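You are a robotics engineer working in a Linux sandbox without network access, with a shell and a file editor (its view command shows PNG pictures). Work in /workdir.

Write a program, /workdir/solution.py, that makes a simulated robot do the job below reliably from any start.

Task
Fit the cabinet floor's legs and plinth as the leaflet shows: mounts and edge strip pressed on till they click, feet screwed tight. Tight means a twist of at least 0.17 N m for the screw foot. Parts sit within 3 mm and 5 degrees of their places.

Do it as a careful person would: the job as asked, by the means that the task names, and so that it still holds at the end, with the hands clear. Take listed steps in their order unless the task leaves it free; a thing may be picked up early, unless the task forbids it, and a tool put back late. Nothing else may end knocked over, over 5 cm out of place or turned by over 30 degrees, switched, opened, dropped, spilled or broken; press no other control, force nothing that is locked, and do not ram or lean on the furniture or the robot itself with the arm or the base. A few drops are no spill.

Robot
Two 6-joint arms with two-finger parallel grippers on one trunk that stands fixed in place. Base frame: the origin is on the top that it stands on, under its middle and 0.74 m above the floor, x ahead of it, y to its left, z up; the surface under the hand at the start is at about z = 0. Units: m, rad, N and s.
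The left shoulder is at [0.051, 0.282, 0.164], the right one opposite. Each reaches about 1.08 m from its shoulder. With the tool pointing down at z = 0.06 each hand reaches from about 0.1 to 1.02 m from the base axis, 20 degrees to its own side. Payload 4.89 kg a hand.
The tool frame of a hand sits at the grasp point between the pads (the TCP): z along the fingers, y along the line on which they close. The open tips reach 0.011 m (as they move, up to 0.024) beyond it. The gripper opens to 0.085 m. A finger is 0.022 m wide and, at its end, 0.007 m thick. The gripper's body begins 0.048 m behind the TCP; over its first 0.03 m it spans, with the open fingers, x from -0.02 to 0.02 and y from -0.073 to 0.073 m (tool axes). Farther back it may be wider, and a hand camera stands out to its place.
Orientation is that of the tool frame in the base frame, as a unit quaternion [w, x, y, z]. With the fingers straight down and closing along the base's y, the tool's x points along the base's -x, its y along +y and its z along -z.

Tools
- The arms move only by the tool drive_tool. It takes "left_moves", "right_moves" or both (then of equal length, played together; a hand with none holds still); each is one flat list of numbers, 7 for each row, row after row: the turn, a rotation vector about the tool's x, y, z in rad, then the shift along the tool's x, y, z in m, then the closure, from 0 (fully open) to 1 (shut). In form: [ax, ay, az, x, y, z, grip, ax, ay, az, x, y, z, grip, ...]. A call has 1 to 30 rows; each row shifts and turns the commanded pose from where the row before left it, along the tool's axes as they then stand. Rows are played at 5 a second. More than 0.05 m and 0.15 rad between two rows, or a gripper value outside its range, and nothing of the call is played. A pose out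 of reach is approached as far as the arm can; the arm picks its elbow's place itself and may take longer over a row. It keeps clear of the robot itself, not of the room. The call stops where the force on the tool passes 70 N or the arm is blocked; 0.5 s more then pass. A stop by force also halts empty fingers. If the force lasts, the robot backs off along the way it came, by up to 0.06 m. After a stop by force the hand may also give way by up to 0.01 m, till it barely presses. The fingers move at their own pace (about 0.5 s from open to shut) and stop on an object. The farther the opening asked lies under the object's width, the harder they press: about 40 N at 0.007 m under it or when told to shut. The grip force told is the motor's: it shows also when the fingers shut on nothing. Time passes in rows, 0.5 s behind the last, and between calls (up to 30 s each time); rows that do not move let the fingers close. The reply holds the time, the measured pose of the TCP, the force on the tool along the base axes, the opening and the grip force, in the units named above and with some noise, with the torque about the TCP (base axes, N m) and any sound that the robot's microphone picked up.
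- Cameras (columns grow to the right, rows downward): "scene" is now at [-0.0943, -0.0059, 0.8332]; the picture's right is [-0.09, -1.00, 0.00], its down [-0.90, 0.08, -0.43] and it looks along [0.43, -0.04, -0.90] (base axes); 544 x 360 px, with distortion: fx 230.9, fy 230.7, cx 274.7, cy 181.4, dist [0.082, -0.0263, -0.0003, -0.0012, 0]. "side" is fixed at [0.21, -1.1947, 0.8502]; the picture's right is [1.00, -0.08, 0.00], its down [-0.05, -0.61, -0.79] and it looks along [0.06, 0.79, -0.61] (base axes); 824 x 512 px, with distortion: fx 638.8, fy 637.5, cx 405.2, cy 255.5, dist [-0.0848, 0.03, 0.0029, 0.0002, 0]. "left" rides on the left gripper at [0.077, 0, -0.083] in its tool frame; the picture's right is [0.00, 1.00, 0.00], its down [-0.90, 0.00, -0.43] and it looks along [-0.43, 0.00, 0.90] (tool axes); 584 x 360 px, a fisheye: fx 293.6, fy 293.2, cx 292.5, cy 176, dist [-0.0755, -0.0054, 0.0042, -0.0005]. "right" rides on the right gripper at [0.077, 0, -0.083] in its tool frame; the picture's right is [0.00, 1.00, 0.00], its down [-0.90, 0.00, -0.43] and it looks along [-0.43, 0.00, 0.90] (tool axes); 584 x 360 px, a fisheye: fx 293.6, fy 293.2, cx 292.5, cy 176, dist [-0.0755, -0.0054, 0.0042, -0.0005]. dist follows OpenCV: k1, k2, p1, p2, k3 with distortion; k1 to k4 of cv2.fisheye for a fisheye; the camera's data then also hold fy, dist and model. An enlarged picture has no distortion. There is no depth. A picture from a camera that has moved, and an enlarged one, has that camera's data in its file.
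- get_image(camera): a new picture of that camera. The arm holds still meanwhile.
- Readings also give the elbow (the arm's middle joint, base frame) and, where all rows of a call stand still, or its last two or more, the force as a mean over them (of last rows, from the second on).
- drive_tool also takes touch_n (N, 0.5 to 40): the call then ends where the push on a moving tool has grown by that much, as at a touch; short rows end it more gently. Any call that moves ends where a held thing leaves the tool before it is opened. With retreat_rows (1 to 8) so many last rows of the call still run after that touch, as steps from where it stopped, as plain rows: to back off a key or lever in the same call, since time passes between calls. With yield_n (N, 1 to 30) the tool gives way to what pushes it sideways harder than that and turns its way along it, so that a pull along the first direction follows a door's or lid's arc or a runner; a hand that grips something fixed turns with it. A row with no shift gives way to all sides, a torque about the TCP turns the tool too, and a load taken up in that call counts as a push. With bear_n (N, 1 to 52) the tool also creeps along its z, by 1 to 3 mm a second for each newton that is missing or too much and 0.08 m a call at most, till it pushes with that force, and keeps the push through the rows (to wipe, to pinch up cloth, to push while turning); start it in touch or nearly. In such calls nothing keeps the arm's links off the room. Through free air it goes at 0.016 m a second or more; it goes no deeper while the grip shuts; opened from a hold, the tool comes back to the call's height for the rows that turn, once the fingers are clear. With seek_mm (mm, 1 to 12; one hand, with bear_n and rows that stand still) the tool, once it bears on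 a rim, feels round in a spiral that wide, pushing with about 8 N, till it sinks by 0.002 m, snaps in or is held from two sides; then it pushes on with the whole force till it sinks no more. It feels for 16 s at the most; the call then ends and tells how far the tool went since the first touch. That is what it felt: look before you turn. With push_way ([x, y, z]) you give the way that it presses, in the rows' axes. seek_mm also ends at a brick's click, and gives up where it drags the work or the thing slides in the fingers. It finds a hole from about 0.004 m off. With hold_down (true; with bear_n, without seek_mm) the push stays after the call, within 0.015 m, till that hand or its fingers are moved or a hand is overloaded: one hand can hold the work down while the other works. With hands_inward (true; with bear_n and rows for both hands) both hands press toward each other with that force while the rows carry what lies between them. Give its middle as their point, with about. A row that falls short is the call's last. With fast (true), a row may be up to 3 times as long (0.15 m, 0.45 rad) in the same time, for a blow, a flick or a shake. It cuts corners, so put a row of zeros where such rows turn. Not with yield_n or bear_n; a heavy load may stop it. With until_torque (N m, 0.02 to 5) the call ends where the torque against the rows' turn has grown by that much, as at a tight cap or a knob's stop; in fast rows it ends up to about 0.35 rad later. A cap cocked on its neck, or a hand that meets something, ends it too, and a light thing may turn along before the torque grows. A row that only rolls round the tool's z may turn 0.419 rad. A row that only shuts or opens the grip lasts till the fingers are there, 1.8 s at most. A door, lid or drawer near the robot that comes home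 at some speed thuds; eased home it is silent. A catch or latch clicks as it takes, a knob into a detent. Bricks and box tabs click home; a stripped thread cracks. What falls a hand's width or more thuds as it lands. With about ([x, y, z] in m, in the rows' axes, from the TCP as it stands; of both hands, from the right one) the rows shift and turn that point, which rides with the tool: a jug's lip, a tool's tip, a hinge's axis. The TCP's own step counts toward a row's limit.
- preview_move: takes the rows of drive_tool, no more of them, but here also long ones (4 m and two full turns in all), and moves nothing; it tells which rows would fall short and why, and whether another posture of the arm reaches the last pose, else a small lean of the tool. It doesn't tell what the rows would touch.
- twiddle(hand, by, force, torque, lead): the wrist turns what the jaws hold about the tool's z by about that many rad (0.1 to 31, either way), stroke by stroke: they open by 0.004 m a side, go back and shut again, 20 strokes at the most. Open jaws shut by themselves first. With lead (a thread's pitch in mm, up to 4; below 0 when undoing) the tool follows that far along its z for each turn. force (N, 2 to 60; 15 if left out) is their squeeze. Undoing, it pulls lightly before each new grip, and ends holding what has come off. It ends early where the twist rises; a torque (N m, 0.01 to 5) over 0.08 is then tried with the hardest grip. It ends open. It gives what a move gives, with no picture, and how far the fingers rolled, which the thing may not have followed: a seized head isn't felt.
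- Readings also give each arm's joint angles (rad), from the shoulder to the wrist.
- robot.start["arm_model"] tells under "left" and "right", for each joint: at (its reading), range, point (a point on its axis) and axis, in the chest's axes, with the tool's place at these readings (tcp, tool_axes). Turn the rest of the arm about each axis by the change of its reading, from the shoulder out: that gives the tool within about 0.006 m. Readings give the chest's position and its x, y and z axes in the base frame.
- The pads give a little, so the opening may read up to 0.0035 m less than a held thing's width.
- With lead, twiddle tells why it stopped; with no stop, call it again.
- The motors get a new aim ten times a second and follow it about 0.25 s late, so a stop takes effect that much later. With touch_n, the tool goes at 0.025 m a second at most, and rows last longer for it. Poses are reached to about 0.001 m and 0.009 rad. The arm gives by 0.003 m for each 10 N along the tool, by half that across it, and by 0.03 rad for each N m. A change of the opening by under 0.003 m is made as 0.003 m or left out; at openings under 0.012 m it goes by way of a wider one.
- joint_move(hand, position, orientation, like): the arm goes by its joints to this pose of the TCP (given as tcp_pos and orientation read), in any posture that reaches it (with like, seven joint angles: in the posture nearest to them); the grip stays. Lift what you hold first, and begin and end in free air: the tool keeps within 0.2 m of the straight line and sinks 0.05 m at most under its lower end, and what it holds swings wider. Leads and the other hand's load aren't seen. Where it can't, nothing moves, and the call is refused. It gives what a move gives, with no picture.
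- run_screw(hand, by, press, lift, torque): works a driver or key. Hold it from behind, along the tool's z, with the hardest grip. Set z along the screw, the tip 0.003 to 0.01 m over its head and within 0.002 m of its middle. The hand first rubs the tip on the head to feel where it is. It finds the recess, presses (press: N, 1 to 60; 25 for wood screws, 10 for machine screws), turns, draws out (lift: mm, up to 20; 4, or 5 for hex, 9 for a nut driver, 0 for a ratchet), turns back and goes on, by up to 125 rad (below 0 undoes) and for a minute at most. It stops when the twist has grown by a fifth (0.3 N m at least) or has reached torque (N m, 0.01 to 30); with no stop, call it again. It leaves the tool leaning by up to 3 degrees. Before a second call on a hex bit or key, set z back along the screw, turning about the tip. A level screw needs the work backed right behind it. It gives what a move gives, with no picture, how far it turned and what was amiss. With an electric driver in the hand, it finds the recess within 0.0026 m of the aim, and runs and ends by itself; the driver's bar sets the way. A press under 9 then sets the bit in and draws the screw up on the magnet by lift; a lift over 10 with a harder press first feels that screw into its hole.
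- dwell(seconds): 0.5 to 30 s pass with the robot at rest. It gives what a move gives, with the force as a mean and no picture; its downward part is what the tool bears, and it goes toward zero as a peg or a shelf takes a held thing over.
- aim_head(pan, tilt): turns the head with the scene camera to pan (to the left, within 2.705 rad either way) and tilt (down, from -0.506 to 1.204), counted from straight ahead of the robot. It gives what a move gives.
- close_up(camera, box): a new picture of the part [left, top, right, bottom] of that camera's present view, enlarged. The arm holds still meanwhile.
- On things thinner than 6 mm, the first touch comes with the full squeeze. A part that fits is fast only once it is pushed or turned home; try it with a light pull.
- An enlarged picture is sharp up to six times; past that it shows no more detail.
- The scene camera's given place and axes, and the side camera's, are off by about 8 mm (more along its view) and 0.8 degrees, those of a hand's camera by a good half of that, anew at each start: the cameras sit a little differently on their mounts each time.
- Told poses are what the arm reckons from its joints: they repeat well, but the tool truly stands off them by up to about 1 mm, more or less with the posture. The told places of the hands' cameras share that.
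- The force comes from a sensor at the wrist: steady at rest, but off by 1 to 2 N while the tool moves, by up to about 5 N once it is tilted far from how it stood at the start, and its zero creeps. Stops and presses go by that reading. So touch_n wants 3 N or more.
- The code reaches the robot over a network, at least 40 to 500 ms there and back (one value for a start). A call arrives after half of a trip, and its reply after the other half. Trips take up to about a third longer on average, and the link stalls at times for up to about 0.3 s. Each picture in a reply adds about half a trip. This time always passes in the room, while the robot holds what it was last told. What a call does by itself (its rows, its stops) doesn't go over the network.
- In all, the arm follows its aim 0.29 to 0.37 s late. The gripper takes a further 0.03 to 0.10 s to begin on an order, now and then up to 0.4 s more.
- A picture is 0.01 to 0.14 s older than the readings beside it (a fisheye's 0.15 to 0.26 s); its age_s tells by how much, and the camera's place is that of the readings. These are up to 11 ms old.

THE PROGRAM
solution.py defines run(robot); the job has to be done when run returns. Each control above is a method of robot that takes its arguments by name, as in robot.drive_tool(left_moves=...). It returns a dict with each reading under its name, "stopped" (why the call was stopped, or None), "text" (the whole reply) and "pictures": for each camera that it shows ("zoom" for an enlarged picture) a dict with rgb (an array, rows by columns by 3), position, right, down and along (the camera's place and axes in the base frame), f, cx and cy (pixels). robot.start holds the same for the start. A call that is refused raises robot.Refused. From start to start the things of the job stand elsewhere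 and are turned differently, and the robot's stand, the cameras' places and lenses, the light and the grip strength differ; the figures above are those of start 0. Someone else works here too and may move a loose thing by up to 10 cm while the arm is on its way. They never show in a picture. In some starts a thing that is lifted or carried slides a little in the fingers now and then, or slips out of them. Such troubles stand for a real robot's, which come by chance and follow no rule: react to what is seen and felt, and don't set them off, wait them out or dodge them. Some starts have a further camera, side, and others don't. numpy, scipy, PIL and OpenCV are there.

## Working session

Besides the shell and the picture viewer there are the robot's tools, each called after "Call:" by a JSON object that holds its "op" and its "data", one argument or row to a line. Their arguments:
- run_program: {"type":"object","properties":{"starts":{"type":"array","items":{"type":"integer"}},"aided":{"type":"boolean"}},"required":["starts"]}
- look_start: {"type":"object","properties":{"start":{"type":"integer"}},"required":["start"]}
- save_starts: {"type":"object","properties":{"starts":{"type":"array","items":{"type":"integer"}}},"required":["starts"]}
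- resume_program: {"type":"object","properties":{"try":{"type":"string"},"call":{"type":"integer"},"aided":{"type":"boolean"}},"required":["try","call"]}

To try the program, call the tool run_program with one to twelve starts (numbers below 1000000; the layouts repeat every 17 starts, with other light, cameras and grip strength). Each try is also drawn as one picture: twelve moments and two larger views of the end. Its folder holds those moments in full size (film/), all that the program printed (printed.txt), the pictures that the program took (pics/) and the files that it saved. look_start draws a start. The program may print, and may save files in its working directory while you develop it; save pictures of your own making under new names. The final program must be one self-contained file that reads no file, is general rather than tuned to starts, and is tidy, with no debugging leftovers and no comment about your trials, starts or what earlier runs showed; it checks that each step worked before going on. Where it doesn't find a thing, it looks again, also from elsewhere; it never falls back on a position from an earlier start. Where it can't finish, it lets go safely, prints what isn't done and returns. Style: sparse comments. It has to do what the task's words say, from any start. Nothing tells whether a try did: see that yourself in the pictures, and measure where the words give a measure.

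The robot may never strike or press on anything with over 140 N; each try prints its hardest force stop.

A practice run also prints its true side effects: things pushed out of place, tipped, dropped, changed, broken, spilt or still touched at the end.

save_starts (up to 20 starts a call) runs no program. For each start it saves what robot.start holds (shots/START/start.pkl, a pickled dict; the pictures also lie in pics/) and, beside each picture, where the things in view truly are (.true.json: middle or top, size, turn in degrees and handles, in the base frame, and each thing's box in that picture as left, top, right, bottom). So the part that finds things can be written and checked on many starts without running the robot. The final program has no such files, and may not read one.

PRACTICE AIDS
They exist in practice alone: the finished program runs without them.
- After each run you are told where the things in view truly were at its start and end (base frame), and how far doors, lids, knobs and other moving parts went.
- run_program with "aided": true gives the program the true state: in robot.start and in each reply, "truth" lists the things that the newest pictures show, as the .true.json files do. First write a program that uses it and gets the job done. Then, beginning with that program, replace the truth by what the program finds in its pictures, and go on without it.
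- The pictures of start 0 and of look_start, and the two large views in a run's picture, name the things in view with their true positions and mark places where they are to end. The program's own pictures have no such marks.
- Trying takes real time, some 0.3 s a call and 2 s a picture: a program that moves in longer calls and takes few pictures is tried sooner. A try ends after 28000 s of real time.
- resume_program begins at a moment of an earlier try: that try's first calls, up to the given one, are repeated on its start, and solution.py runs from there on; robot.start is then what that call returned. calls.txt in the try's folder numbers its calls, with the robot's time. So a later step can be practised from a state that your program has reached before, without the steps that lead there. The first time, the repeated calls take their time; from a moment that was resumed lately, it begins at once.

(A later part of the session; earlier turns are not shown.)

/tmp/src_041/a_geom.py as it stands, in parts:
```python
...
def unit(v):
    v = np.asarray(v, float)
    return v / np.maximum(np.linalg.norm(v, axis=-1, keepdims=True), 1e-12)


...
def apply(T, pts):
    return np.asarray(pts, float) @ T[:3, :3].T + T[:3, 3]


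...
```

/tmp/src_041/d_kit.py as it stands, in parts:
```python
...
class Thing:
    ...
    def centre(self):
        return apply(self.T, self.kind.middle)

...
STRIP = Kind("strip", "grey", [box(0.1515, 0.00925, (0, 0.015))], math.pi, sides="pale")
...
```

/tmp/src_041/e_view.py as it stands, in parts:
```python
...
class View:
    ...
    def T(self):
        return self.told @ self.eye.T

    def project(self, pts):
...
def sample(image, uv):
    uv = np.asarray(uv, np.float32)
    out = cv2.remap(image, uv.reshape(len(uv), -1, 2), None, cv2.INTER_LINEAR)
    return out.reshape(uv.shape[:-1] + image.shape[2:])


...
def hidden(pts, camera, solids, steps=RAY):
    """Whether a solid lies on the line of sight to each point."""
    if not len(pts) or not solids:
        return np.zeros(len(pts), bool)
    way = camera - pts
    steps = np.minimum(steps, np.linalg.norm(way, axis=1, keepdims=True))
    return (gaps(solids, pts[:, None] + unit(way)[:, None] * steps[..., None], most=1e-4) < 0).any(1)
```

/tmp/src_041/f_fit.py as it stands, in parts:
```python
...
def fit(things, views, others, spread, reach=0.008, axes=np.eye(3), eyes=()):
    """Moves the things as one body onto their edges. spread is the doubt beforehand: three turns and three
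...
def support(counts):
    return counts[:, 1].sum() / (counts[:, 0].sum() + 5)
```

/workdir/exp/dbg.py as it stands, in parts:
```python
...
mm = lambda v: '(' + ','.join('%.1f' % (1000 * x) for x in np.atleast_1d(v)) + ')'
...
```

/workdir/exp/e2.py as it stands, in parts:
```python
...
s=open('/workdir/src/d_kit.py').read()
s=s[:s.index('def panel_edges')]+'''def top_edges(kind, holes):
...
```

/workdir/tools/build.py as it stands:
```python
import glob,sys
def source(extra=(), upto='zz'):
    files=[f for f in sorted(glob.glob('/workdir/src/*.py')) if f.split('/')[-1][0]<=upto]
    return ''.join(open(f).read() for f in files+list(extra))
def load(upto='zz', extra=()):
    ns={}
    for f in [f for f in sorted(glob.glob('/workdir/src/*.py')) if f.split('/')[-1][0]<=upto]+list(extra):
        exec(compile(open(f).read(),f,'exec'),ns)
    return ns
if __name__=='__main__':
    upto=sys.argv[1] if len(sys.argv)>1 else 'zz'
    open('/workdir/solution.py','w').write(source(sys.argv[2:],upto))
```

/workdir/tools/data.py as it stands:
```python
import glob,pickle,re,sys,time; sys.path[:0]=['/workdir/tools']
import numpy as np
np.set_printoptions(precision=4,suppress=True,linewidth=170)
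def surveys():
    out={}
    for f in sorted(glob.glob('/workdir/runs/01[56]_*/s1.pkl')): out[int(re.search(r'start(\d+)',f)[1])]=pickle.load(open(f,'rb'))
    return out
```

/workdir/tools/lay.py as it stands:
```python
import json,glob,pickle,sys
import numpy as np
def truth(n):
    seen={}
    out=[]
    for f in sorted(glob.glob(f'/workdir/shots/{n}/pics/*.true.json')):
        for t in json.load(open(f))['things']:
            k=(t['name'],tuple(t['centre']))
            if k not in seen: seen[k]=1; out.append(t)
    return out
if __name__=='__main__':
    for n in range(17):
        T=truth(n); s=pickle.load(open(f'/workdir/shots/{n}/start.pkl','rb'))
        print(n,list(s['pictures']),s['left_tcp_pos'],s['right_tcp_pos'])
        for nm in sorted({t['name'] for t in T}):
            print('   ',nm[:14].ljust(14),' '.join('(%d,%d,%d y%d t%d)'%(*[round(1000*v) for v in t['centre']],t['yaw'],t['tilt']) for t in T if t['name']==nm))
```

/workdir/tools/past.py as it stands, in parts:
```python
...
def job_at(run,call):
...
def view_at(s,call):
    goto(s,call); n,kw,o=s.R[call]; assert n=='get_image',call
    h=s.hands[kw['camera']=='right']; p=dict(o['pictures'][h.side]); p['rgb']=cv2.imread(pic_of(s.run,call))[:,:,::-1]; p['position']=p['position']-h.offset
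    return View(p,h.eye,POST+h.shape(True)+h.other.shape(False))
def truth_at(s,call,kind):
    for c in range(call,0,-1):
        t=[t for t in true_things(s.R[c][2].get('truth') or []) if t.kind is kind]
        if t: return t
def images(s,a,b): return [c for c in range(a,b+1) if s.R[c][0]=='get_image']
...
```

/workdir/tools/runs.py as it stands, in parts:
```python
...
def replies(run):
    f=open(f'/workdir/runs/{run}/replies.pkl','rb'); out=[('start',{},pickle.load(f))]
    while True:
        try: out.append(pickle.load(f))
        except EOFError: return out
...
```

```bash
cd /workdir && cat src/h_robot.py; cat tools/past.py; cat exp/dbg.py; cat exp/s6.py
```

```text
# ---------------------------------------------------------------- moving the hands

class Setback(Exception):
    """A step went wrong; the job can go on after a fresh look."""


class NoWay(Setback):
    pass


GIVE = np.array([0.00015, 0.00015, 0.0003])
POST = [capsule((0, 0, 0), (-0.1, 0, 0.85), 0.048), capsule((0, 0, 0), (0, 0, 0.06), 0.058)]
ROOM = POST + [box(3, 3, (-1, 0)), box((-1, -0.38), 3, (0, 2))]


class Hand(Arm):
    def __init__(self, side, robot, state):
        super().__init__(side, state)
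        self.side, self.robot, self.state = side, robot, state
        self.eye, self.opening = Eye(), FULL_GAP
        self.load = self.hold = self.origin = self.other = self.aim = self.exit = None
        self.tare, self.failures = np.zeros((2, 3)), []
        self.offset = state["pictures"][side]["position"] - (self.T @ CAMERA)[:3, 3]

    def reading(self, name):
        return np.array(self.state[f"{self.side}_{name}"], float)

    @property
    def T(self):
        return pose(Rotation.from_quat(np.roll(self.reading("orientation"), -1)).as_matrix(), self.reading("tcp_pos"))

    @property
    def q(self):
        return np.delete(self.reading("joint angles"), 2)

    @property
    def gap(self):
        return float(self.reading("finger_gap"))

    def balls(self):
        if self.load:
            return np.vstack([hand_balls(self.gap), self.load.kind.balls(self.hold)])
        return hand_balls(self.opening)

    def occupied(self, q):
        """The solids of the arm and of what it holds."""
        return self.body(q) + ([s.at(self.tool(q) @ self.hold) for s in self.load.kind.solids] if self.load else [])

    def base(self):
        return [capsule(self.shoulder * (1, 1, 0.1), self.shoulder + 0.012 * Z, 0.076)]

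    def listen(self, reply):
        """Counts the sounds of push fits: a part snaps or clicks as it takes and pops as it comes loose."""
        words = re.findall(r"[a-z]+", str(reply.get("heard") or ""))
        self.state["snaps"] += words.count("snap") + words.count("click")
        self.state["pops"] += words.count("pop")
        return reply

    def rows(self, steps, **options):
        """Plays turns and shifts in the tool's axes; returns why they were cut short, if they were."""
        grip = float(np.clip(1 - self.opening / FULL_GAP, 0, 1))
        for first in range(0, len(steps), 30):
            moves = [float(v) for step in steps[first:first + 30] for v in (*step, grip)]
            reply = self.listen(self.robot.drive_tool(**{self.side + "_moves": moves}, **options))
            self.state.update(reply)
            if self.load:
                self.load.T = self.T @ self.hold
            if reply["stopped"]:
                return reply["stopped"]
        return None

    def play(self, poses, rest=0, **options):
        steps = [inv(a) @ b for a, b in zip([self.T] + poses, poses)]
        return self.rows([(*rotvec(s[:3, :3]), *s[:3, 3]) for s in steps] + [np.zeros(6)] * rest, **options)

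    def follow(self, poses, rest=2):
        stopped = self.play(poses, rest)
        if stopped:
            raise Setback(f"the {self.side} arm was held up ({stopped})")

    def move(self, T, step=0.03, rest=2):
        self.follow(line(self.T, T, step, 0.12), rest)

    def feel(self, T, force=5, step=0.004):
        """Goes straight toward a pose and tells whether something was touched on the way."""
        return bool(self.play(line(self.T, T, step, 0.05), touch_n=force))

    def roll(self, angle, step=0.41, rest=0, **options):
        n = math.ceil(abs(angle) / step)
        return self.rows([(0, 0, angle / max(n, 1), 0, 0, 0)] * n + [np.zeros(6)] * rest, **options)

    def grip(self, opening, rows=1):
        self.opening = min(opening, FULL_GAP)
        self.rows([np.zeros(6)] * rows)

    def leave(self):
        """Backs out of a tight place."""
        way_out, self.exit = self.exit, None
        self.follow(line(self.T, way_out, 0.02, 0.12))

    def dropped(self):
        return self.gap < self.opening + 0.002

    def push(self):
        """The force on the tool, in its own axes."""
        return self.T[:3, :3].T @ (self.reading("force") - self.tare[0])

    def press(self, force, way, rows=5, **options):
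        return self.rows([np.zeros(6)] * rows, bear_n=force, push_way=(self.T[:3, :3].T @ way).tolist(), **options)

    def zero(self):
        self.tare = np.array([self.reading("force"), self.reading("torque")])

    def twist(self):
        """The torque against a roll of the tool."""
        return (self.tare[1] - self.reading("torque")) @ self.T[:3, 2]

    def relax(self):
        """Takes back the arm's spring, so that the hand stays where it is but no longer pushes."""
        for _ in range(3):
            if np.linalg.norm(self.push()) < 3:
                break
            self.rows([(0, 0, 0, *self.push() * GIVE / 2)] * 2 + [np.zeros(6)] * 2)

    def shape(self, own):
        """Capsules that cover the arm in a picture, its own camera's or the other's."""
        T, links = self.links(self.q)
        balls = [b for b in hand_balls(self.gap) if b[0] < 0.04 or not own] if own or self.load else ROUGH_HAND
        return ([capsule(a[0], b[0], 0.85 * r) for a, b, r in links[:6 if own else None]]
                + [capsule(self.shoulder * (1, 1, 0.05), self.shoulder, 0.07)]
                + [Solid(self.T @ shift(*b[:3]), (0, 0, 0), grow=b[3]) for b in balls])

    def picture(self):
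        """A view taken at rest, placed where the arm's own readings put the camera."""
        for _ in range(3):
            picture = self.listen(self.robot.get_image(camera=self.side))["pictures"][self.side]
            picture = dict(picture, position=picture["position"] - self.offset)
            view = View(picture, self.eye, POST + self.shape(True) + self.other.shape(False))
            dist, angle = apart(view.told, self.T @ CAMERA)
            if dist < 0.0012 and angle < 0.006:
                break
            self.rows([np.zeros(6)] * 2)
        return view


def look_turns():
    ways = [-Z] + [math.sin(lean) * heading(k * math.pi / 4) - math.cos(lean) * Z for lean in (0.42, 0.8) for k in range(8)]
    return np.array([frame(way, np.cross(way, X + 0.1 * Y)) @ rot(Z * k * math.pi / 4) for way in ways for k in range(8)])


LOOK_TURNS = look_turns()


class Rig:
    """Both arms among the things on the bench."""

    def __init__(self, robot):
        self.state = dict(robot.start, snaps=0, pops=0)
        self.hands = [Hand(side, robot, self.state) for side in ("left", "right")]
        self.hands[0].other, self.hands[1].other = self.hands[::-1]
        self.things, self.fixtures, self.views = [], [], []

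    def solids(self, hand, but=()):
        things = [t for t in self.things if t not in but and t is not hand.load]
        return ROOM + self.fixtures + hand.other.base() + [s for t in things for s in t.solids()]

    def blockers(self, but=()):
        return [s for t in self.things if t not in but for s in t.solids()]

    def drive(self, hand, q):
        if np.abs(q - hand.q).max() < 0.01:
            return True
        path = hand.route(hand.q, q, self.solids(hand) + hand.other.occupied(hand.other.q), hand.balls())
        if path:
            hand.follow(hand.trace(path))
        return bool(path)

    def park(self, hand, taken=()):
        """Folds an arm up, clear of the solids that are given."""
        parks = np.array([(turn, lift, bend, lift + bend, math.pi / 2, np.clip(hand.q[5], -1.6, 1.6))
                          for lift, bend in ((-0.7, 1.75), (-0.3, 1.5)) for turn in np.arange(-1.8, 1.7, 0.3)])
        solids = self.solids(hand)
        room = hand.clearance(parks, solids + list(taken) + hand.other.occupied(hand.other.q), hand.balls())
        parks = parks[(room > 0.025) & (parks[:, 0] >= hand.low[0])]
        effort = np.abs(parks[:, 0] - hand.q[0]) + 0.7 * np.abs(parks[:, 0] + 0.5) + parks[:, 1]
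        sweeps = hand.q + (parks[:, None] - hand.q) * np.linspace(0.2, 1, 9)[:, None]
        sweeps[..., 1:] = parks[:, None, 1:]
        blocked = hand.clearance(sweeps.reshape(-1, 6), solids, hand.balls()).reshape(-1, 9).min(1) < 0
        return any(self.drive(hand, parks[k]) for k in np.argsort(effort + 10 * blocked)[:4])

    def make_room(self, hand, postures, may_stay=True):
        """Gets the other arm clear of these postures."""
        other, taken = hand.other, [s for q in postures for s in hand.occupied(q)]
        if other.load:
            return hand.clearance(postures, other.occupied(other.q), hand.balls()).min() > 0.02
        return may_stay and other.clearance(other.q, taken, other.balls())[0] > 0.025 or self.park(other, taken)

    def travel(self, hand, q, later=()):
        needed = [q, *later]
        for second_try in False, True:
            if second_try and not self.park(hand):
                break
            between = [hand.q + (q - hand.q) * t for t in (0.3, 0.5, 0.7)]
            if self.make_room(hand, needed + between) or self.make_room(hand, needed):
                if self.drive(hand, q) or self.make_room(hand, needed, False) and self.drive(hand, q):
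                    return
        raise NoWay(f"the {hand.side} arm found no free way")

    def vantages(self, hand, point, distance, solids, turns=LOOK_TURNS, lowest=0.55):
        """Free postures whose camera faces a point, with the camera's direction from the point."""
        T = np.tile(np.eye(4), (len(turns), 1, 1))
        back = -turns @ CAMERA[:3, 2]
        T[:, :3, :3], T[:, :3, 3] = turns, point + distance * back - turns @ CAMERA[:3, 3]
        q = hand.solve(T)
        free = (hand.clearance(q, solids, hand.balls()) > 0.018) & (back[:, 2] > lowest)
        return q[free], back[free]

    def look(self, point, distance, hands=None, unlike=(), but=(), turns=LOOK_TURNS):
        """A picture of a point from the handiest free place, if possible not from where other views were taken."""
        options = []
        for hand in hands or self.hands:
            solids = self.solids(hand) + (hand.other.occupied(hand.other.q) if hand.other.load else [])
            for far in distance, distance + 0.08:
                for q, back in zip(*self.vantages(hand, point, far, solids, turns)):
                    near = min([angle_between(back, v.T[:3, 3] - point) for v in unlike], default=1)
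                    effort = np.abs((q - hand.q) * (1, 1, 0.8, 0.6, 0.6, 0.5)).sum()
                    options.append((effort + 8 * (far - distance) + 8 * max(0.6 - near, 0) + 3 * (1 - back[2]), hand, q))
        tries = 0
        for _, hand, q in sorted(options, key=lambda o: o[0]):
            around = point + ring(0.02, 0.015, 4)
            camera = (hand.tool(q) @ CAMERA)[:3, 3]
            screens = self.solids(hand, but) + hand.body(q, False)[:6] + hand.other.body(hand.other.q)[:99 if hand.other.load else 0]
            if hidden(around, camera, screens).sum() > 1:
                continue
            try:
                self.travel(hand, q)
                return self.note(hand.picture())
            except NoWay:
                tries += 1
                if tries > 2:
                    break
        return None

    def go(self, hand, T, later=()):
        postures = hand.solve([T, *later])
        if np.isnan(postures).any():
            raise NoWay(f"a pose is out of the {hand.side} arm's reach")
        self.travel(hand, postures[0], postures[1:])

    def note(self, view):
        self.views.append(view)
        return view
"""job_at(run, call): the program's model at the last checkpoint before a call; view_at(job, call): that call's picture."""
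import sys,glob,os; sys.path[:0]=['/workdir/tools']
from dev import *
import build as _b; NS=_b.load(); globals().update(NS)
from runs import replies, pic_of
import dev; dev.__dict__.update(NS); KINDS.update({k:NS[v.name.upper()] for k,v in KINDS.items()})
class Fake:
    Refused=Exception
    def __init__(s,R): s.start=R[0][2]
def job_at(run,call):
    R=replies(run); s=Job(Fake(R)); s.R,s.run=R,run
    cks=[int(f.split('_')[-1][:-4]) for f in glob.glob(f'/workdir/runs/{run}/ck_*.pkl')]
    ck=pickle.load(open(f'/workdir/runs/{run}/ck_{max([c for c in cks if c<=call] or [min(cks)])}.pkl','rb'))
    s.things=[Thing(NS[k],T,sc) for k,T,sc in ck['things']]; s.panel=s.of(PANEL)[0]
    s.top,s.fixtures=Solid(*ck['top']),[Solid(*f) for f in ck['fixtures']]
    for k,(i,k.place,k.done,k.turned) in ((k,v) for k,v in zip(s.slots,ck['slots'])): k.part=None if i is None else s.things[i]
    for h,v in zip(s.hands,ck['hands']): h.eye.T,h.eye.tone,h.opening,_=v; h.eye.casts=[h.eye.tone]*7
    goto(s,call); return s
def goto(s,call):
    for n,kw,o in s.R[max(1,call-30):call+1]:
        if n!='get_image': s.state.update(o)
def view_at(s,call):
    goto(s,call); n,kw,o=s.R[call]; assert n=='get_image',call
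    h=s.hands[kw['camera']=='right']; p=dict(o['pictures'][h.side]); p['rgb']=cv2.imread(pic_of(s.run,call))[:,:,::-1]; p['position']=p['position']-h.offset
    return View(p,h.eye,POST+h.shape(True)+h.other.shape(False))
def truth_at(s,call,kind):
    for c in range(call,0,-1):
        t=[t for t in true_things(s.R[c][2].get('truth') or []) if t.kind is kind]
        if t: return t
def images(s,a,b): return [c for c in range(a,b+1) if s.R[c][0]=='get_image']
def save(ims,cols=3,size=(584,360),names=None):
    if os.path.exists('/workdir/v/a.png'): os.remove('/workdir/v/a.png')
    mont(ims,'/workdir/v/a.png',cols,size,names)


# ================================================================ development only
import time, traceback, pickle
LOG = open('log.txt', 'w')
def log(*a): print('%5.0f' % Spy.now, '#%d' % Spy.calls, *a, file=LOG, flush=True)
mm = lambda v: '(' + ','.join('%.1f' % (1000 * x) for x in np.atleast_1d(v)) + ')'
dg = lambda a: '%.1f' % math.degrees(a)
NAMES = {'panel': 'cabinet', 'mount': 'leg mount', 'clip': 'plinth clip', 'foot': 'screw foot', 'board': 'plinth board', 'strip': 'plinth edge'}
REC = open('replies.pkl', 'wb')
def bare(r): return {**r, 'pictures': {k: {a: b for a, b in p.items() if a != 'rgb'} for k, p in (r.get('pictures') or {}).items()}}
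class Spy:
    now, calls, truth, last = 0.0, 0, [], ''
    def __init__(s, r): s.r, s.start, s.Refused = r, r.start, r.Refused
    def __getattr__(s, name):
        def call(**kw):
            out = getattr(s.r, name)(**kw); Spy.calls += 1; Spy.now = out.get('time', Spy.now)
            if name == 'get_image': Spy.truth = (Spy.truth if Spy.last == name else []) + (out.get('truth') or [])
            Spy.last = name; pickle.dump((name, kw, bare(out)), REC); REC.flush()
            if name == 'get_image' and out.get('heard'): log('     HEARD', out['heard'])
            if name == 'drive_tool':
                side = 'left' if 'left_moves' in kw else 'right'; opt = {k: v for k, v in kw.items() if 'moves' not in k and k != 'push_way'}
                if out.get('heard') or opt or out['stopped']:
                    log('    ', side[0], opt, len(kw[side + '_moves']) // 7, 'p', mm(out[side + '_tcp_pos']), 'F', out[side + '_force'], 'T', out[side + '_torque'], 'gap', out[side + '_finger_gap'], 'q5', out[side + '_joint angles'][6], 'HEARD ' + str(out['heard']) if out.get('heard') else '', (out['stopped'] or '')[:110])
            return out
        return call
def err(t):
    c = [u for u in Spy.truth if u['name'].startswith(NAMES.get(t.kind.name, '?'))]
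    if not c: return 'at ' + mm(t.centre())
    u = min(c, key=lambda u: np.linalg.norm(u['centre'] - t.centre()))
    T = flat_pose(0, 0, 0, math.radians(u['yaw'])) @ pose(tipped(u.get('tilt', 0)))
    yaw = wrap(yaw_of(t.T) - math.radians(u['yaw']), math.pi) if t.kind.period else 0
    return 'err %s yaw %s tilt %s/%s' % (mm(t.centre() - u['centre']), dg(yaw), dg(angle_between(t.T[:3, 2], Z)), u.get('tilt', 0))
def spy(cls, name, show):
    old = getattr(cls, name)
    def new(s, *a, **k):
        t = time.process_time()
        try: out = old(s, *a, **k)
        except Setback as e: log(name, 'SETBACK', e); raise
        text = show(s, out, *a, **k)
        if text: log(name, text, '[%.1fs]' % (time.process_time() - t) if time.process_time() - t > 2 else '')
        return out
    setattr(cls, name, new)
ln = lambda T: round(math.degrees(angle_between(T[:3, 2], -Z)))
spy(Job, 'survey', lambda s, o: ' '.join('%s%d%s' % (t.kind.name[:2], 100 * t.score, mm(t.centre()).replace('.0', '')) for t in s.things))
spy(Job, 'next_move', lambda s, m, *a: 'NONE' if not m else '%s %s %s cost %.1f w%d lean %d,%d %s to %s' % (m.hand.side, m.thing.kind.name, mm(m.thing.centre()), m.cost, 1000 * m.width, ln(m.thing.T @ m.grasp), ln(m.target @ m.grasp), 'FINAL' if m.final else 'detour', mm(m.target[:3, 3])))
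spy(Job, 'inspect', lambda s, o, t, v: err(t))
spy(Job, 'take', lambda s, o, m: '%s gap %.1f' % (o, 1000 * m.hand.gap))
spy(Job, 'check_hold', lambda s, o, h, v: '%.2f %s hold %s' % (o, err(h.load), mm(inv(h.hold)[:3, 3])))
spy(Job, 'follow_panel', lambda s, o, v: '%s %s at %s %s' % (o, err(s.panel), mm(s.panel.T[:3, 3]), dg(yaw_of(s.panel.T))))
spy(Job, 'track_plinth', lambda s, o, v: '%.2f %s off %s lean %s' % (o, err(s.slots[-2].part), mm(s.slots[-2].place[:3, 3] - PLINTH), dg(-math.asin(s.slots[-2].place[1, 2]))))
spy(Job, 'relatch', lambda s, o, slot: '%s loose %d' % (mm(slot.part.centre()), s.unsnapped()))
spy(Job, 'low_side', lambda s, o, a: '' if o is None and not a else '%s %s' % (o, np.round(s.up, 3)))
spy(Job, 'level_panel', lambda s, o: '')
spy(Job, 'press_strip', lambda s, o: 'loose %d' % s.unsnapped())
spy(Job, 'lower', lambda s, o, *a: mm(o))
spy(Job, 'search', lambda s, o, k, *a, **kw: '' if o and not a else '%s %s' % (k.name, o))
spy(Job, 'look', lambda s, o, p, *a, **k: '%s %s' % (mm(p), bool(o)))
spy(Job, 'watch', lambda s, o, h: 'none' if len(o) < 2 else 'from %s in tool' % mm(inv(h.T)[:3, :3] @ ((o[1].T @ CAMERA)[:3, 3] - h.load.centre())))
spy(Job, 'stroke', lambda s, o, h, slot, a: '%s turned %.1f' % (o, slot.turned))
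for _n in 'click_in', 'slide_on', 'drop_in', 'cap': spy(Job, _n, lambda s, o, h, slot: '%s h %s' % (o, mm(s.height(h, slot))))
def checkpoint(s):
    sol = lambda o: (o.T, o.half, o.corner, o.grow)
    pickle.dump(dict(things=[(t.kind.name.upper(), t.T, t.score) for t in s.things], top=sol(s.top), fixtures=[sol(f) for f in s.fixtures],
        slots=[(s.things.index(k.part) if k.part else None, k.place, k.done, k.turned) for k in s.slots], start=FIRST,
        hands=[(h.eye.T, h.eye.tone, h.opening, None) for h in s.hands], state=bare(s.state), calls=Spy.calls), open('ck_%d.pkl' % Spy.calls, 'wb'))
def restore(s, ck):
    s.things = [Thing(globals()[k], T, sc) for k, T, sc in ck['things']]; s.panel = s.of(PANEL)[0]
    s.top, s.fixtures = Solid(*ck['top']), [Solid(*f) for f in ck['fixtures']]; s.state.update(ck['state']); Spy.calls = ck['calls']
    for k, (i, k.place, k.done, k.turned) in ((k, v) for k, v in zip(s.slots, ck['slots'])): k.part = None if i is None else s.things[i]
    if 'home' in ck: s.state.update(snaps=ck['home'], pops=0)
    for h, v in zip(s.hands, ck['hands']): h.eye.T, h.eye.tone, h.opening, _ = v; h.eye.casts = [h.eye.tone] * 7
spy(Job, 'fill', lambda s, o, slot: '======== %s %s loose %d' % (slot.kind.name, o, s.unsnapped()))
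def truth_line(): 
    seen = {}
    for t in Spy.truth:
        if any(k in t['name'] for k in ('clip', 'board', 'panel', 'mount', 'strip')): seen[(t['name'].split()[1][:2], *[round(1000 * v) for v in t['centre']])] = t['tilt']
    return ' '.join('%s(%d,%d,%d t%d)' % (*k, v) for k, v in seen.items())
spy(Job, 'check', lambda s, o, slot: checkpoint(s) or '')
spy(Job, 'true_up', lambda s, o: '%s %s' % (s.upright, truth_line()))
spy(Job, 'straighten', lambda s, o, h: 'F %s h %s' % (np.round(s.panel.T[:3, :3].T @ (h.reading('force') - h.tare[0]), 1), mm((inv(s.panel.T) @ h.T @ h.hold)[:3, 3] - PLINTH)))
spy(Job, 'review', lambda s, o, t, v: err(t))
spy(Job, 'track', lambda s, o, v: '')
spy(Job, 'screw', lambda s, o, v: '')
spy(Job, 'finish', lambda s, o: 'loose %d' % s.unsnapped())
spy(Job, 'recover', lambda s, o: '')
spy(Job, 'seat', lambda s, o, *a: '')
_run = run
def run(robot):
    global FIRST
    robot = Spy(robot); FIRST = robot.start
    if robot.start.get('time', 0) > 1:
        ck = pickle.load(open(open('/workdir/exp/resume.txt').read().strip(), 'rb')); FIRST = robot.start = ck['start']
        Job.survey = lambda s: restore(s, ck); _c = Job.check; c0 = ck['calls']
        Job.check = lambda s, slot: Spy.calls > c0 and _c(s, slot)
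    pickle.dump(bare(robot.start), REC)
    try: _run(robot)
    except Exception: log(traceback.format_exc()); print(traceback.format_exc()[-600:])
    log('cpu', time.process_time())
import sys; sys.path[:0]=['/workdir/tools']
from past import *
ims=[];names=[]
for run,cs in ('043_start44',(495,497,499,493)),('044_start44',(530,532,534,528)),('044_start44',(564,566,568,562)):
  s=job_at(run,cs[0])
  for c in cs:
    v=view_at(s,c); t=truth_at(s,c,STRIP)[0]; uv=v.project(t.centre()[None])[0]
    raw=cv2.imread(pic_of(s.run,c))[:,:,::-1]
    ims.append(cv2.warpAffine(raw,np.array([[2.5,0,219-2.5*uv[0]],[0,2.5,135-2.5*uv[1]]]),(438,270),flags=cv2.INTER_CUBIC)); names.append('%d %s'%(c,np.round(unit(v.T[:3,3]-t.centre()),1)))
save(ims,4,(438,270),names)
```

```bash
cd /workdir && cat tools/runs.py; cat tools/dev.py; cat exp/x1.py; ls runs/043_start44 runs/044_start44 | head -60
```

```text
import glob,re
def pic_of(run,call):
    calls=[int(l.split()[0]) for l in open(f'/workdir/runs/{run}/calls.txt') if 'get_image' in l or 'close_up' in l]
    pics=sorted((f for f in glob.glob(f'/workdir/runs/{run}/pics/*.png') if not f.split('/')[-1].startswith('000')),key=lambda f:int(re.findall(r'(\d+)_[a-z]+.png',f)[0]))
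    return pics[max(k for k,c in enumerate(calls) if c<=call)]
import pickle
def replies(run):
    f=open(f'/workdir/runs/{run}/replies.pkl','rb'); out=[('start',{},pickle.load(f))]
    while True:
        try: out.append(pickle.load(f))
        except EOFError: return out
def tr(r,*names): return ' '.join('%s(%d,%d,%d y%d t%d)'%(t['name'].split()[1][:2],*[round(1000*v) for v in t['centre']],t['yaw'],t['tilt']) for t in r.get('truth') or [] if any(n in t['name'] for n in names))
import sys,os; sys.path[:0]=['/workdir/tools']
from data import *
from mont import mont
import build; globals().update(build.load())
from lay import truth
KINDS={'cabinet':PANEL,'leg mount':MOUNT,'plinth clip':CLIP,'screw foot':FOOT,'plinth board':BOARD,'plinth edge':STRIP}
def true_things(tr):
    out=[]
    for t in tr:
        for k,K in KINDS.items():
            if t['name'].startswith(k):
                T=flat_pose(*t['centre'],math.radians(t['yaw']))@pose(tipped(t['tilt']))@shift(*-K.middle)
                if not any(o.kind is K and np.linalg.norm(o.centre()-t['centre'])<0.012 for o in out): out.append(Thing(K,T))
    return out
def robot_mask(arms,q,side,gap=FULL_GAP):
    out=[capsule((0,0,0),(-0.1,0,0.85),0.045),capsule((0,0,0.01),(0,0,0.08),0.05)]
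    for s,a in arms.items():
        T,links=a.links(q[s])
        out+=[capsule(p[0],r[0],rad*0.85) for p,r,rad in links[:9 if s!=side else 6]]+[capsule(a.shoulder*(1,1,0.1),a.shoulder,0.065)]
        b=ROUGH_HAND if s!=side else hand_balls(gap)
        out+=[Solid(T[0]@shift(*r[:3]),(0,0,0),grow=r[3]) for r in b if r[0]<0.04 or s!=side]
    return out
def survey_views(n,d):
    st=pickle.load(open(f'/workdir/shots/{n%17}/start.pkl','rb')); arms={s:Arm(s,st) for s in('left','right')}; eyes={s:Eye() for s in arms}
    V=[View(p,eyes[p['side']],robot_mask(arms,p['q'],p['side'])) for p in d['views']]
    for v,p in zip(V,d['views']): v.tag=p['tag']
    return V,eyes
def draw(v,things,others=(),z=1,mask=True):
    im=np.clip(v.rgb,0,255); 
    if mask: im=im*(1-(1-v.open[...,None])*np.array([0.5,0.5,0]))+(1-v.open[...,None])*np.array([0,0,50])
    im=cv2.resize(np.clip(im,0,255).astype(np.uint8),None,fx=z,fy=z,interpolation=cv2.INTER_CUBIC)
    for t in things:
        pts,n=outline(t,v,list(others)+[s for o in things if o is not t for s in o.solids()])
        for u in (v.project(pts)+0.5)*z-0.5: cv2.circle(im,np.int32(u*8),7,(0,255,0) if t.kind.colour in('dark','red','brown') else (255,0,255),-1,cv2.LINE_AA,3)
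    return im
def calibrated(n,d):
    st=pickle.load(open(f'/workdir/shots/{n%17}/start.pkl','rb')); arms={s:Arm(s,st) for s in('left','right')}; eyes={s:Eye() for s in arms}
    for s,T in pickle.load(open('/workdir/exp/eyes.pkl','rb'))[n].items(): eyes[s].T=T
    V=[View(p,eyes[p['side']],robot_mask(arms,p['q'],p['side'])) for p in d['views']]
    for v,p in zip(V,d['views']): v.tag=p['tag']
    return V
def ortho(V,z,x=(-0.1,0.85),y=(-0.75,0.75),res=0.001,grid=0.05):
    gy,gx=np.meshgrid(np.arange(y[1],y[0],-res),np.arange(x[1],x[0],-res)); P=np.dstack([gx,gy,0*gx+z]); acc=0; W=1e-9
    for v in V:
        uv=v.project(P); w=sample(v.open,uv)*(0.4/np.linalg.norm(P-v.T[:3,3],axis=2))**12*((v.T[2,3]-z)/np.linalg.norm(P-v.T[:3,3],axis=2))**20
        acc=acc+sample(v.rgb,uv)*w[...,None]; W=W+w[...,None]
    im=(acc/W).astype(np.uint8)
    if grid:
        for a in np.arange(math.ceil(x[0]/grid)*grid,x[1],grid):
            r=int(round((x[1]-a)/res)); im[min(r,len(im)-1),::4]=(0,0,255); cv2.putText(im,'%d'%round(a*1000),(0,r),0,0.35,(0,0,255))
        for b in np.arange(math.ceil(y[0]/grid)*grid,y[1],grid):
            c=int(round((y[1]-b)/res)); im[::4,min(c,im.shape[1]-1)]=(0,0,255); cv2.putText(im,'%d'%round(b*1000),(c,10),0,0.35,(0,0,255))
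    return im
def plan_picture(V,things,bench=None,res=0.0025,x=(-0.1,0.85),y=(-0.85,0.85)):
    im=ortho(V,0.02,x,y,res,0); px=lambda p: np.int32(np.column_stack([(y[1]-p[:,1])/res,(x[1]-p[:,0])/res]))
    if bench is not None: cv2.polylines(im,[cv2.convexHull(px(bench.corners()))],True,(255,255,0))
    for t in things:
        for c in t.kind.corners: cv2.polylines(im,[cv2.convexHull(px(apply(t.T,c)))],True,(255,0,255))
        cv2.putText(im,t.kind.name[:2]+('%d'%(100*t.score) if hasattr(t,'score') else ''),px(t.centre()[None])[0]+(8,-8),0,0.4,(0,0,255))
    return im


def sides_of(s, t, tag):
    for side in 1, -1, 0:
        across = unit(np.cross(Z, t.T[:3, 0])); back = -LOOK_TURNS @ CAMERA[:3, 2]
        turns = LOOK_TURNS[back @ across * side > 0.5] if side else LOOK_TURNS[back[:, 2] > 0.95]
        s.look(t.centre(), 0.22 if t.kind is STRIP else 0.32, but=[t], turns=turns)
        log('XVIEW', tag, side, [(u['centre'], u['yaw'], u['tilt']) for u in Spy.truth if u['name'].startswith(NAMES[t.kind.name])])
def by_truth(s, t, hint):
    u = [u for u in Spy.truth if u['name'].startswith(NAMES[t.kind.name])][-1]
    Ts = [flat_pose(*u['centre'], math.radians(u['yaw']) + k * math.pi) @ pose(tipped(u['tilt'])) @ shift(*-t.kind.middle) for k in (0, 1)]
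    t.T = max(Ts, key=lambda T: T[:3, 2] @ hint)
def tip_over(s, t, family, angle, place, height):
    picks = [(s.holds(h, t, family, [t.T], family.cost, LIFT, 0.012)[0], h) for h in s.hands]
    cost, hand = min(picks, key=lambda p: p[0].min()); g = family.T[cost.argmin()]
    hand.opening = family.width + 0.012; T = t.T @ g
    s.go(hand, T @ shift(z=-STAND_OFF), [T]); s.close_on(hand, t, T, family.width); hand.load = t
    hand.move(moved(hand.T, Z * 0.1)); hand.exit = None
    R = rot(t.T[:3, 0] * angle) @ t.T[:3, :3]
    goal = moved(t.kind.resting(R, height), place)
    s.go(hand, moved(goal, Z * 0.08) @ inv(hand.hold)); hand.move(goal @ inv(hand.hold))
    log('XCLEAR', hand.clearance(hand.q, s.solids(hand), hand_balls(0.05)))
    hand.grip(family.width + 0.025, 3); hand.load = None; hand.move(moved(hand.T @ shift(z=-0.04), Z * 0.06))
    t.T = moved(goal, -Z * height)
    return R[:, 2]
def lay(s, t, roll, place):
    now = t.T; there = moved(t.kind.resting(tipped(roll)), place); t.T = there
    m = s.relay(t, [now], LIFT); t.T = now; back = m.sequel; m.sequel = None
    first = Move(0, back.hand, t, back.grasp, back.width, back.width + 0.014, m.target)
    first.sequel = Move(0, m.hand, t, m.grasp, m.width, m.width + 0.02, there)
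    assert s.take(first); s.hand_over(first)
    try: s.set_down(m.hand, there)
    except Setback: pass
    if t not in s.things: s.things.append(t)
    s.lost = []; sides_of(s, t, 'roll%d' % roll); by_truth(s, t, there[:3, 2]); checkpoint(s)
def right(s, t, place):
    m = s.relay(t, [moved(t.kind.resting(np.eye(3)), place)], LIFT); _i = Job.inspect; Job.inspect = lambda *a: None
    assert s.take(m); Job.inspect = _i; s.hand_over(m); s.set_down(m.sequel.hand, m.sequel.target)
def work(s):
    s.survey()
    t = s.loose(STRIP)[0]
    right(s, t, (0.5, 0.36, 0)); sides_of(s, t, 'upright')
    lay(s, t, 180, (0.48, -0.63, 0))
    b = s.loose(BOARD)[0]
    hint = tip_over(s, b, s.grasps[BOARD][0], 0.3, (0.5, 0.36, 0), 0.004); b.T = moved(b.T, hint * (0.04, 0.04, 0)); sides_of(s, b, 'flat'); by_truth(s, b, hint)
    checkpoint(s)
Job.work = work
runs/043_start44:
calls.txt
ck_499.pkl
film
film.png
log.txt
pics
printed.txt
replies.pkl
solution.py

runs/044_start44:
calls.txt
ck_568.pkl
ck_584.pkl
film
film.png
log.txt
pics
printed.txt
replies.pkl
solution.py
```

```bash
cd /workdir && head -5 runs/043_start44/calls.txt; tail -3 runs/043_start44/calls.txt; ls runs/043_start44/pics | head; grep XVIEW runs/043_start44/log.txt runs/044_start44/log.txt; python - <<'E'
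import sys; sys.path[:0]=['/workdir/tools']
from runs import *
for r in '043_start44','044_start44':
    R=replies(r); print(len(R), [k for k,x in enumerate(R) if x[0]=='get_image'])
E
```

```text
1 1.7 s drive_tool
2 3.0 s drive_tool
3 8.7 s drive_tool
4 8.8 s get_image
5 15.6 s drive_tool
497 984.2 s get_image
498 986.6 s drive_tool
499 986.7 s get_image
513_right.json
513_right.png
516_left.json
516_left.png
523_left.json
523_left.png
524_right.json
524_right.png
525_left.json
525_left.png
runs/043_start44/log.txt:  980 #495 XVIEW roll90 1 [([0.48, -0.63, 0.009], 180.0, 90)]
runs/043_start44/log.txt:  984 #497 XVIEW roll90 -1 [([0.48, -0.63, 0.009], 180.0, 90)]
runs/043_start44/log.txt:  987 #499 XVIEW roll90 0 [([0.48, -0.63, 0.009], 180.0, 90)]
runs/044_start44/log.txt: 1045 #530 XVIEW upright 1 [([0.502, 0.361, 0.008], 180.0, 0)]
runs/044_start44/log.txt: 1047 #532 XVIEW upright -1 [([0.502, 0.361, 0.008], 180.0, 0)]
runs/044_start44/log.txt: 1050 #534 XVIEW upright 0 [([0.502, 0.361, 0.008], 180.0, 0)]
runs/044_start44/log.txt: 1104 #564 XVIEW roll180 1 [([0.482, -0.631, 0.008], -180.0, 180)]
runs/044_start44/log.txt: 1108 #566 XVIEW roll180 -1 [([0.482, -0.631, 0.008], -180.0, 180)]
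runs/044_start44/log.txt: 1111 #568 XVIEW roll180 0 [([0.482, -0.631, 0.008], -180.0, 180)]
runs/044_start44/log.txt: 1140 #580 XVIEW flat 1 [([0.5, 0.328, 0.006], 0.0, 90)]
runs/044_start44/log.txt: 1144 #582 XVIEW flat -1 [([0.5, 0.328, 0.006], 0.0, 90)]
runs/044_start44/log.txt: 1146 #584 XVIEW flat 0 [([0.5, 0.328, 0.006], 0.0, 90)]
36 [3, 10, 11, 12, 13, 15, 16, 24, 29, 31, 33, 35]
88 [2, 10, 11, 12, 13, 16, 17, 24, 29, 31, 33, 35, 38, 45, 46, 47, 48, 50, 51, 58, 63, 65, 67, 69, 81, 83, 85]
```

```bash
cd /workdir && cat > tools/runs.py <<'E'
import glob,re
def pic_of(run,call):
    calls=[int(l.split()[0]) for l in open(f'/workdir/runs/{run}/calls.txt') if 'get_image' in l or 'close_up' in l]
    pics=sorted((f for f in glob.glob(f'/workdir/runs/{run}/pics/*.png') if not f.split('/')[-1].startswith('000')),key=lambda f:int(re.findall(r'(\d+)_[a-z]+.png',f)[0]))
    return pics[max(k for k,c in enumerate(calls) if c<=call)+len(pics)-len(calls)]
import pickle
def replies(run):
    f=open(f'/workdir/runs/{run}/replies.pkl','rb'); out=[('start',{},pickle.load(f))]
    while True:
        try: out.append(pickle.load(f))
        except EOFError: break
    last=int(open(f'/workdir/runs/{run}/calls.txt').read().strip().split('\n')[-1].split()[0])
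    return out[:1]+[('pad',{},{})]*max(0,last+1-len(out))+out[1:]
def tr(r,*names): return ' '.join('%s(%d,%d,%d y%d t%d)'%(t['name'].split()[1][:2],*[round(1000*v) for v in t['centre']],t['yaw'],t['tilt']) for t in r.get('truth') or [] if any(n in t['name'] for n in names))
E
OMP_NUM_THREADS=1 python exp/s6.py
```

```text
(no output)
```

View /workdir/v/a.png

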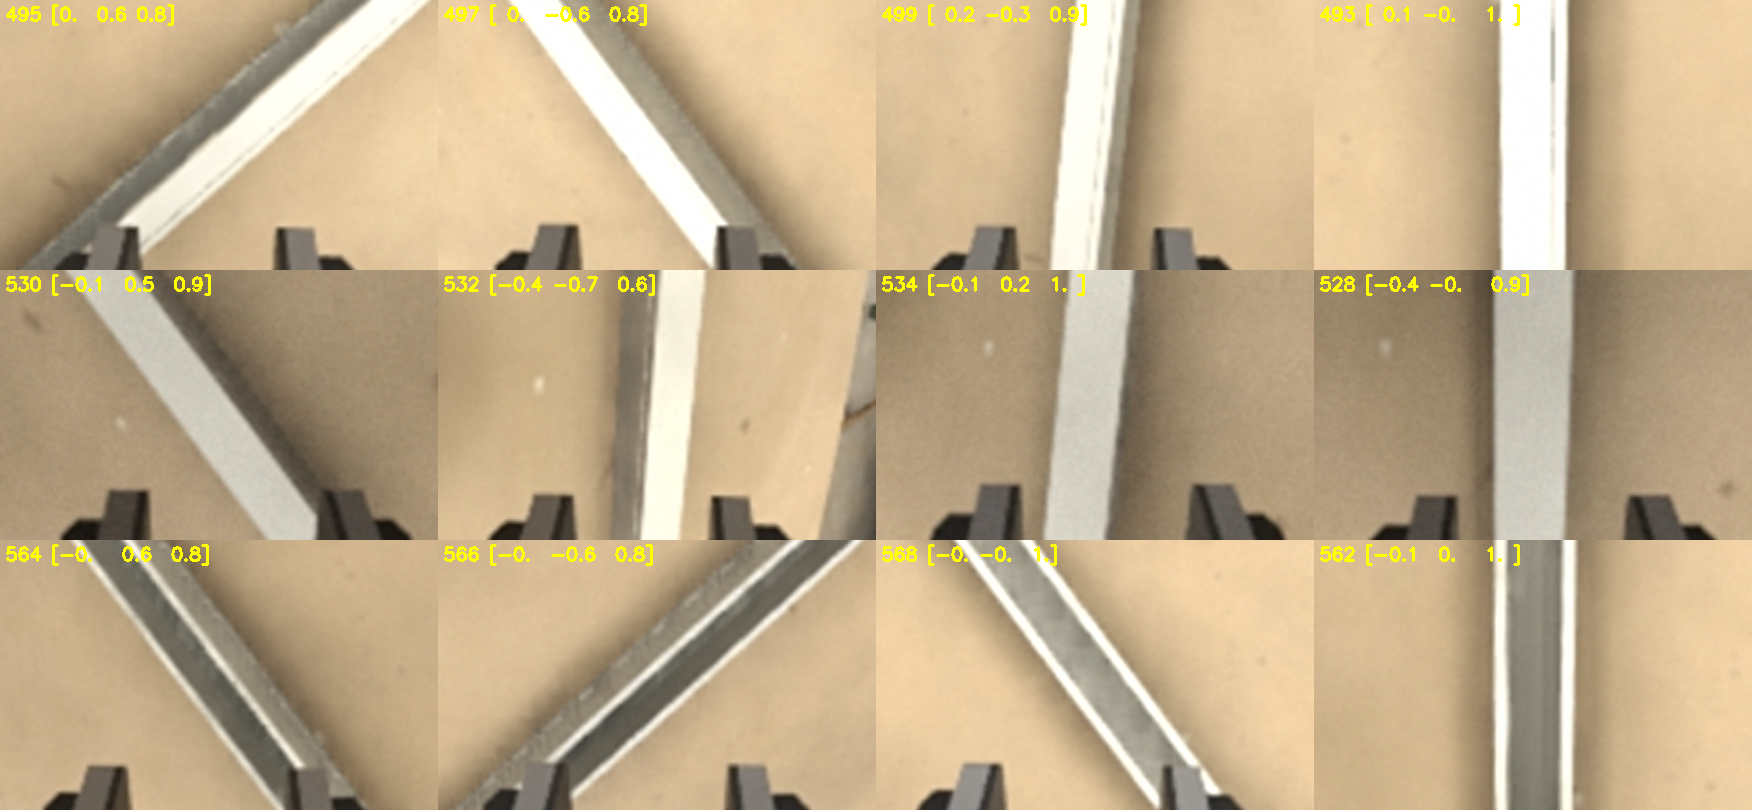

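```bash
cd /workdir && cat exp/c4.py; cat > exp/s7.py <<'E'
import sys; sys.path[:0]=['/workdir/tools']
from past import *
def faces(T,v,blockers=()):
    out=[]
    for name,c,n,w in (('open',(0,0,0),-Z,Y*0.00925),('back',(0,0,0.015),Z,Y*0.00925),('s+',(0,0.00925,0.0075),Y,Z*0.0075),('s-',(0,-0.00925,0.0075),-Y,Z*0.0075)):
        line_=apply(T,c+np.outer(np.linspace(-0.14,0.14,57),X)); N=T[:3,:3]@n; W=T[:3,:3]@w; W=W*np.sign(W[2]+1e-4)
        way=v.T[:3,3]-line_; f=unit(way)@N; ok=(f>0.3)&(sample(v.open,v.project(line_))>0.99)&(np.linalg.norm(way,axis=1)<0.4)&~hidden(line_,v.T[:3,3],blockers)
        if ok.sum()>8:
            prof=np.array([np.median(sample(v.shades,v.project(line_[ok]+k*W)),0) for k in (-0.8,-0.4,0,0.4,0.8)])
            out.append('%4s nz%+.0f f%.2f l %s a %s b %s'%(name,N[2],f[ok].mean(),*[' '.join('%5.2f'%x for x in prof[:,k]) for k in range(3)]))
    return out
if __name__=='__main__':
  for run,cs,hint in ('043_start44',(495,497,499,493),Y),('044_start44',(530,532,534,528),Z),('044_start44',(564,566,568,562),-Z),('041_start52',None,None):
    s=job_at(run,cs[0] if cs else 520); cs=cs or images(s,517,545)
    V=[view_at(s,c) for c in cs]; t=truth_at(s,cs[-1],STRIP)[0]; print(run,mm(t.centre()) if 0 else t.centre(),t.T[:3,2].round(2))
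    print(support(fit([t],V,[],np.array([0.01,0.01,0.05,0.003,0.003,0.001]),0.004)))
    for c,v in zip(cs,V):
        for l in faces(t.T,v): print(c,l)
E
OMP_NUM_THREADS=1 python exp/s7.py
```

```text
import sys; sys.path[:0]=['/workdir/tools']
from past import *
np.set_printoptions(precision=3,suppress=True,linewidth=170)
def surveyed(run):
    s=job_at(run,0); R=s.R
    last=min([int(l.split()[1][1:]) for l in open(f'runs/{run}/log.txt') if ' survey ' in l])
    for h in s.hands: h.eye.casts=[]
    s.views=[view_at(s,c) for c in images(s,1,last)]
    return s
if __name__=='__main__':
    s=surveyed(sys.argv[1]); known=s.of(BOARD)+s.of(LEAFLET)
    s.views=s.views[:14]
    P=Thing(PANEL,s.panel.T)
    f=find(BLOCK,s.views,s.top,known,2)
    for t in f: print(t.centre(),t.score,t.backing)
    V=facing_views(Thing(BLOCK,shift(0.33,0.35,0)),s.views)[:4]
    save([draw(v,f) for v in V]+[np.uint8(255*v.colour('wood'))[...,None].repeat(3,2) for v in V],4,(438,270))
043_start44 [ 0.48  -0.63   0.009] [0. 1. 0.]
0.9724349157733537
495 back nz+0 f0.54 l -0.24 -0.30 -0.37 -0.43 -0.08 a -0.07 -0.10 -0.10 -0.10 -0.09 b -0.09 -0.13 -0.13 -0.12 -0.12
495   s+ nz+1 f0.76 l  0.28  0.30  0.32  0.32  0.31 a -0.11 -0.13 -0.13 -0.13 -0.13 b -0.15 -0.18 -0.20 -0.20 -0.19
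497 open nz-0 f0.52 l -0.28 -0.23 -0.19 -0.16 -0.09 a -0.05 -0.07 -0.07 -0.07 -0.08 b -0.06 -0.08 -0.07 -0.07 -0.10
497   s+ nz+1 f0.78 l  0.28  0.29  0.28  0.28  0.27 a -0.13 -0.13 -0.13 -0.13 -0.12 b -0.19 -0.22 -0.23 -0.23 -0.19
499   s+ nz+1 f0.89 l  0.37  0.38  0.39  0.39  0.37 a -0.12 -0.12 -0.13 -0.13 -0.12 b -0.17 -0.17 -0.18 -0.18 -0.17
493   s+ nz+1 f0.90 l  0.43  0.43  0.42  0.42  0.41 a -0.13 -0.13 -0.13 -0.13 -0.13 b -0.18 -0.19 -0.21 -0.20 -0.19
044_start44 [0.502 0.361 0.008] [0. 0. 1.]
0.8642335766423358
530 back nz+1 f0.81 l  0.37  0.39  0.39  0.39  0.38 a -0.11 -0.11 -0.12 -0.12 -0.11 b -0.15 -0.16 -0.16 -0.16 -0.15
530   s- nz+0 f0.47 l -0.40 -0.44 -0.41 -0.34 -0.16 a -0.01 -0.03 -0.04 -0.04 -0.07 b -0.02 -0.05 -0.05 -0.06 -0.09
532 back nz+1 f0.58 l  0.36  0.39  0.39  0.40  0.39 a -0.12 -0.14 -0.14 -0.14 -0.13 b -0.16 -0.20 -0.19 -0.18 -0.18
532   s+ nz-0 f0.60 l -0.31 -0.32 -0.29 -0.19 -0.06 a -0.03 -0.05 -0.05 -0.05 -0.07 b -0.06 -0.09 -0.09 -0.09 -0.11
534 back nz+1 f0.90 l  0.41  0.41  0.41  0.41  0.41 a -0.11 -0.11 -0.11 -0.11 -0.11 b -0.16 -0.16 -0.16 -0.16 -0.15
528 back nz+1 f0.85 l  0.39  0.40  0.40  0.40  0.40 a -0.12 -0.12 -0.12 -0.12 -0.12 b -0.16 -0.16 -0.16 -0.16 -0.16
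044_start44 [ 0.482 -0.631  0.008] [-0.  0. -1.]
0.9777777777777777
564 open nz+1 f0.78 l  0.28 -0.35 -0.40 -0.44  0.18 a -0.09 -0.09 -0.09 -0.10 -0.11 b -0.13 -0.10 -0.10 -0.12 -0.15
564   s+ nz-0 f0.52 l -0.23 -0.19 -0.17 -0.14  0.05 a -0.06 -0.07 -0.07 -0.07 -0.08 b -0.07 -0.09 -0.08 -0.08 -0.11
566 open nz+1 f0.76 l  0.15 -0.48 -0.49 -0.44  0.29 a -0.12 -0.10 -0.09 -0.09 -0.10 b -0.17 -0.12 -0.10 -0.10 -0.15
566   s- nz+0 f0.53 l -0.23 -0.22 -0.21 -0.19  0.02 a -0.06 -0.07 -0.07 -0.07 -0.09 b -0.08 -0.09 -0.08 -0.08 -0.13
568 open nz+1 f0.96 l  0.27 -0.13 -0.17 -0.24  0.28 a -0.13 -0.11 -0.10 -0.10 -0.13 b -0.19 -0.13 -0.12 -0.12 -0.19
562 open nz+1 f0.91 l  0.37 -0.24 -0.23 -0.29  0.30 a -0.13 -0.10 -0.10 -0.10 -0.13 b -0.17 -0.12 -0.12 -0.12 -0.18Traceback (most recent call last):
  File "/workdir/exp/s7.py", line 14, in <module>
    s=job_at(run,cs[0] if cs else 520); cs=cs or images(s,517,545)
                                                 ~~~~~~^^^^^^^^^^^
  File "/workdir/tools/past.py", line 30, in images
    def images(s,a,b): return [c for c in range(a,b+1) if s.R[c][0]=='get_image']
                                                          ~~~^^^
IndexError: list index out of range
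```

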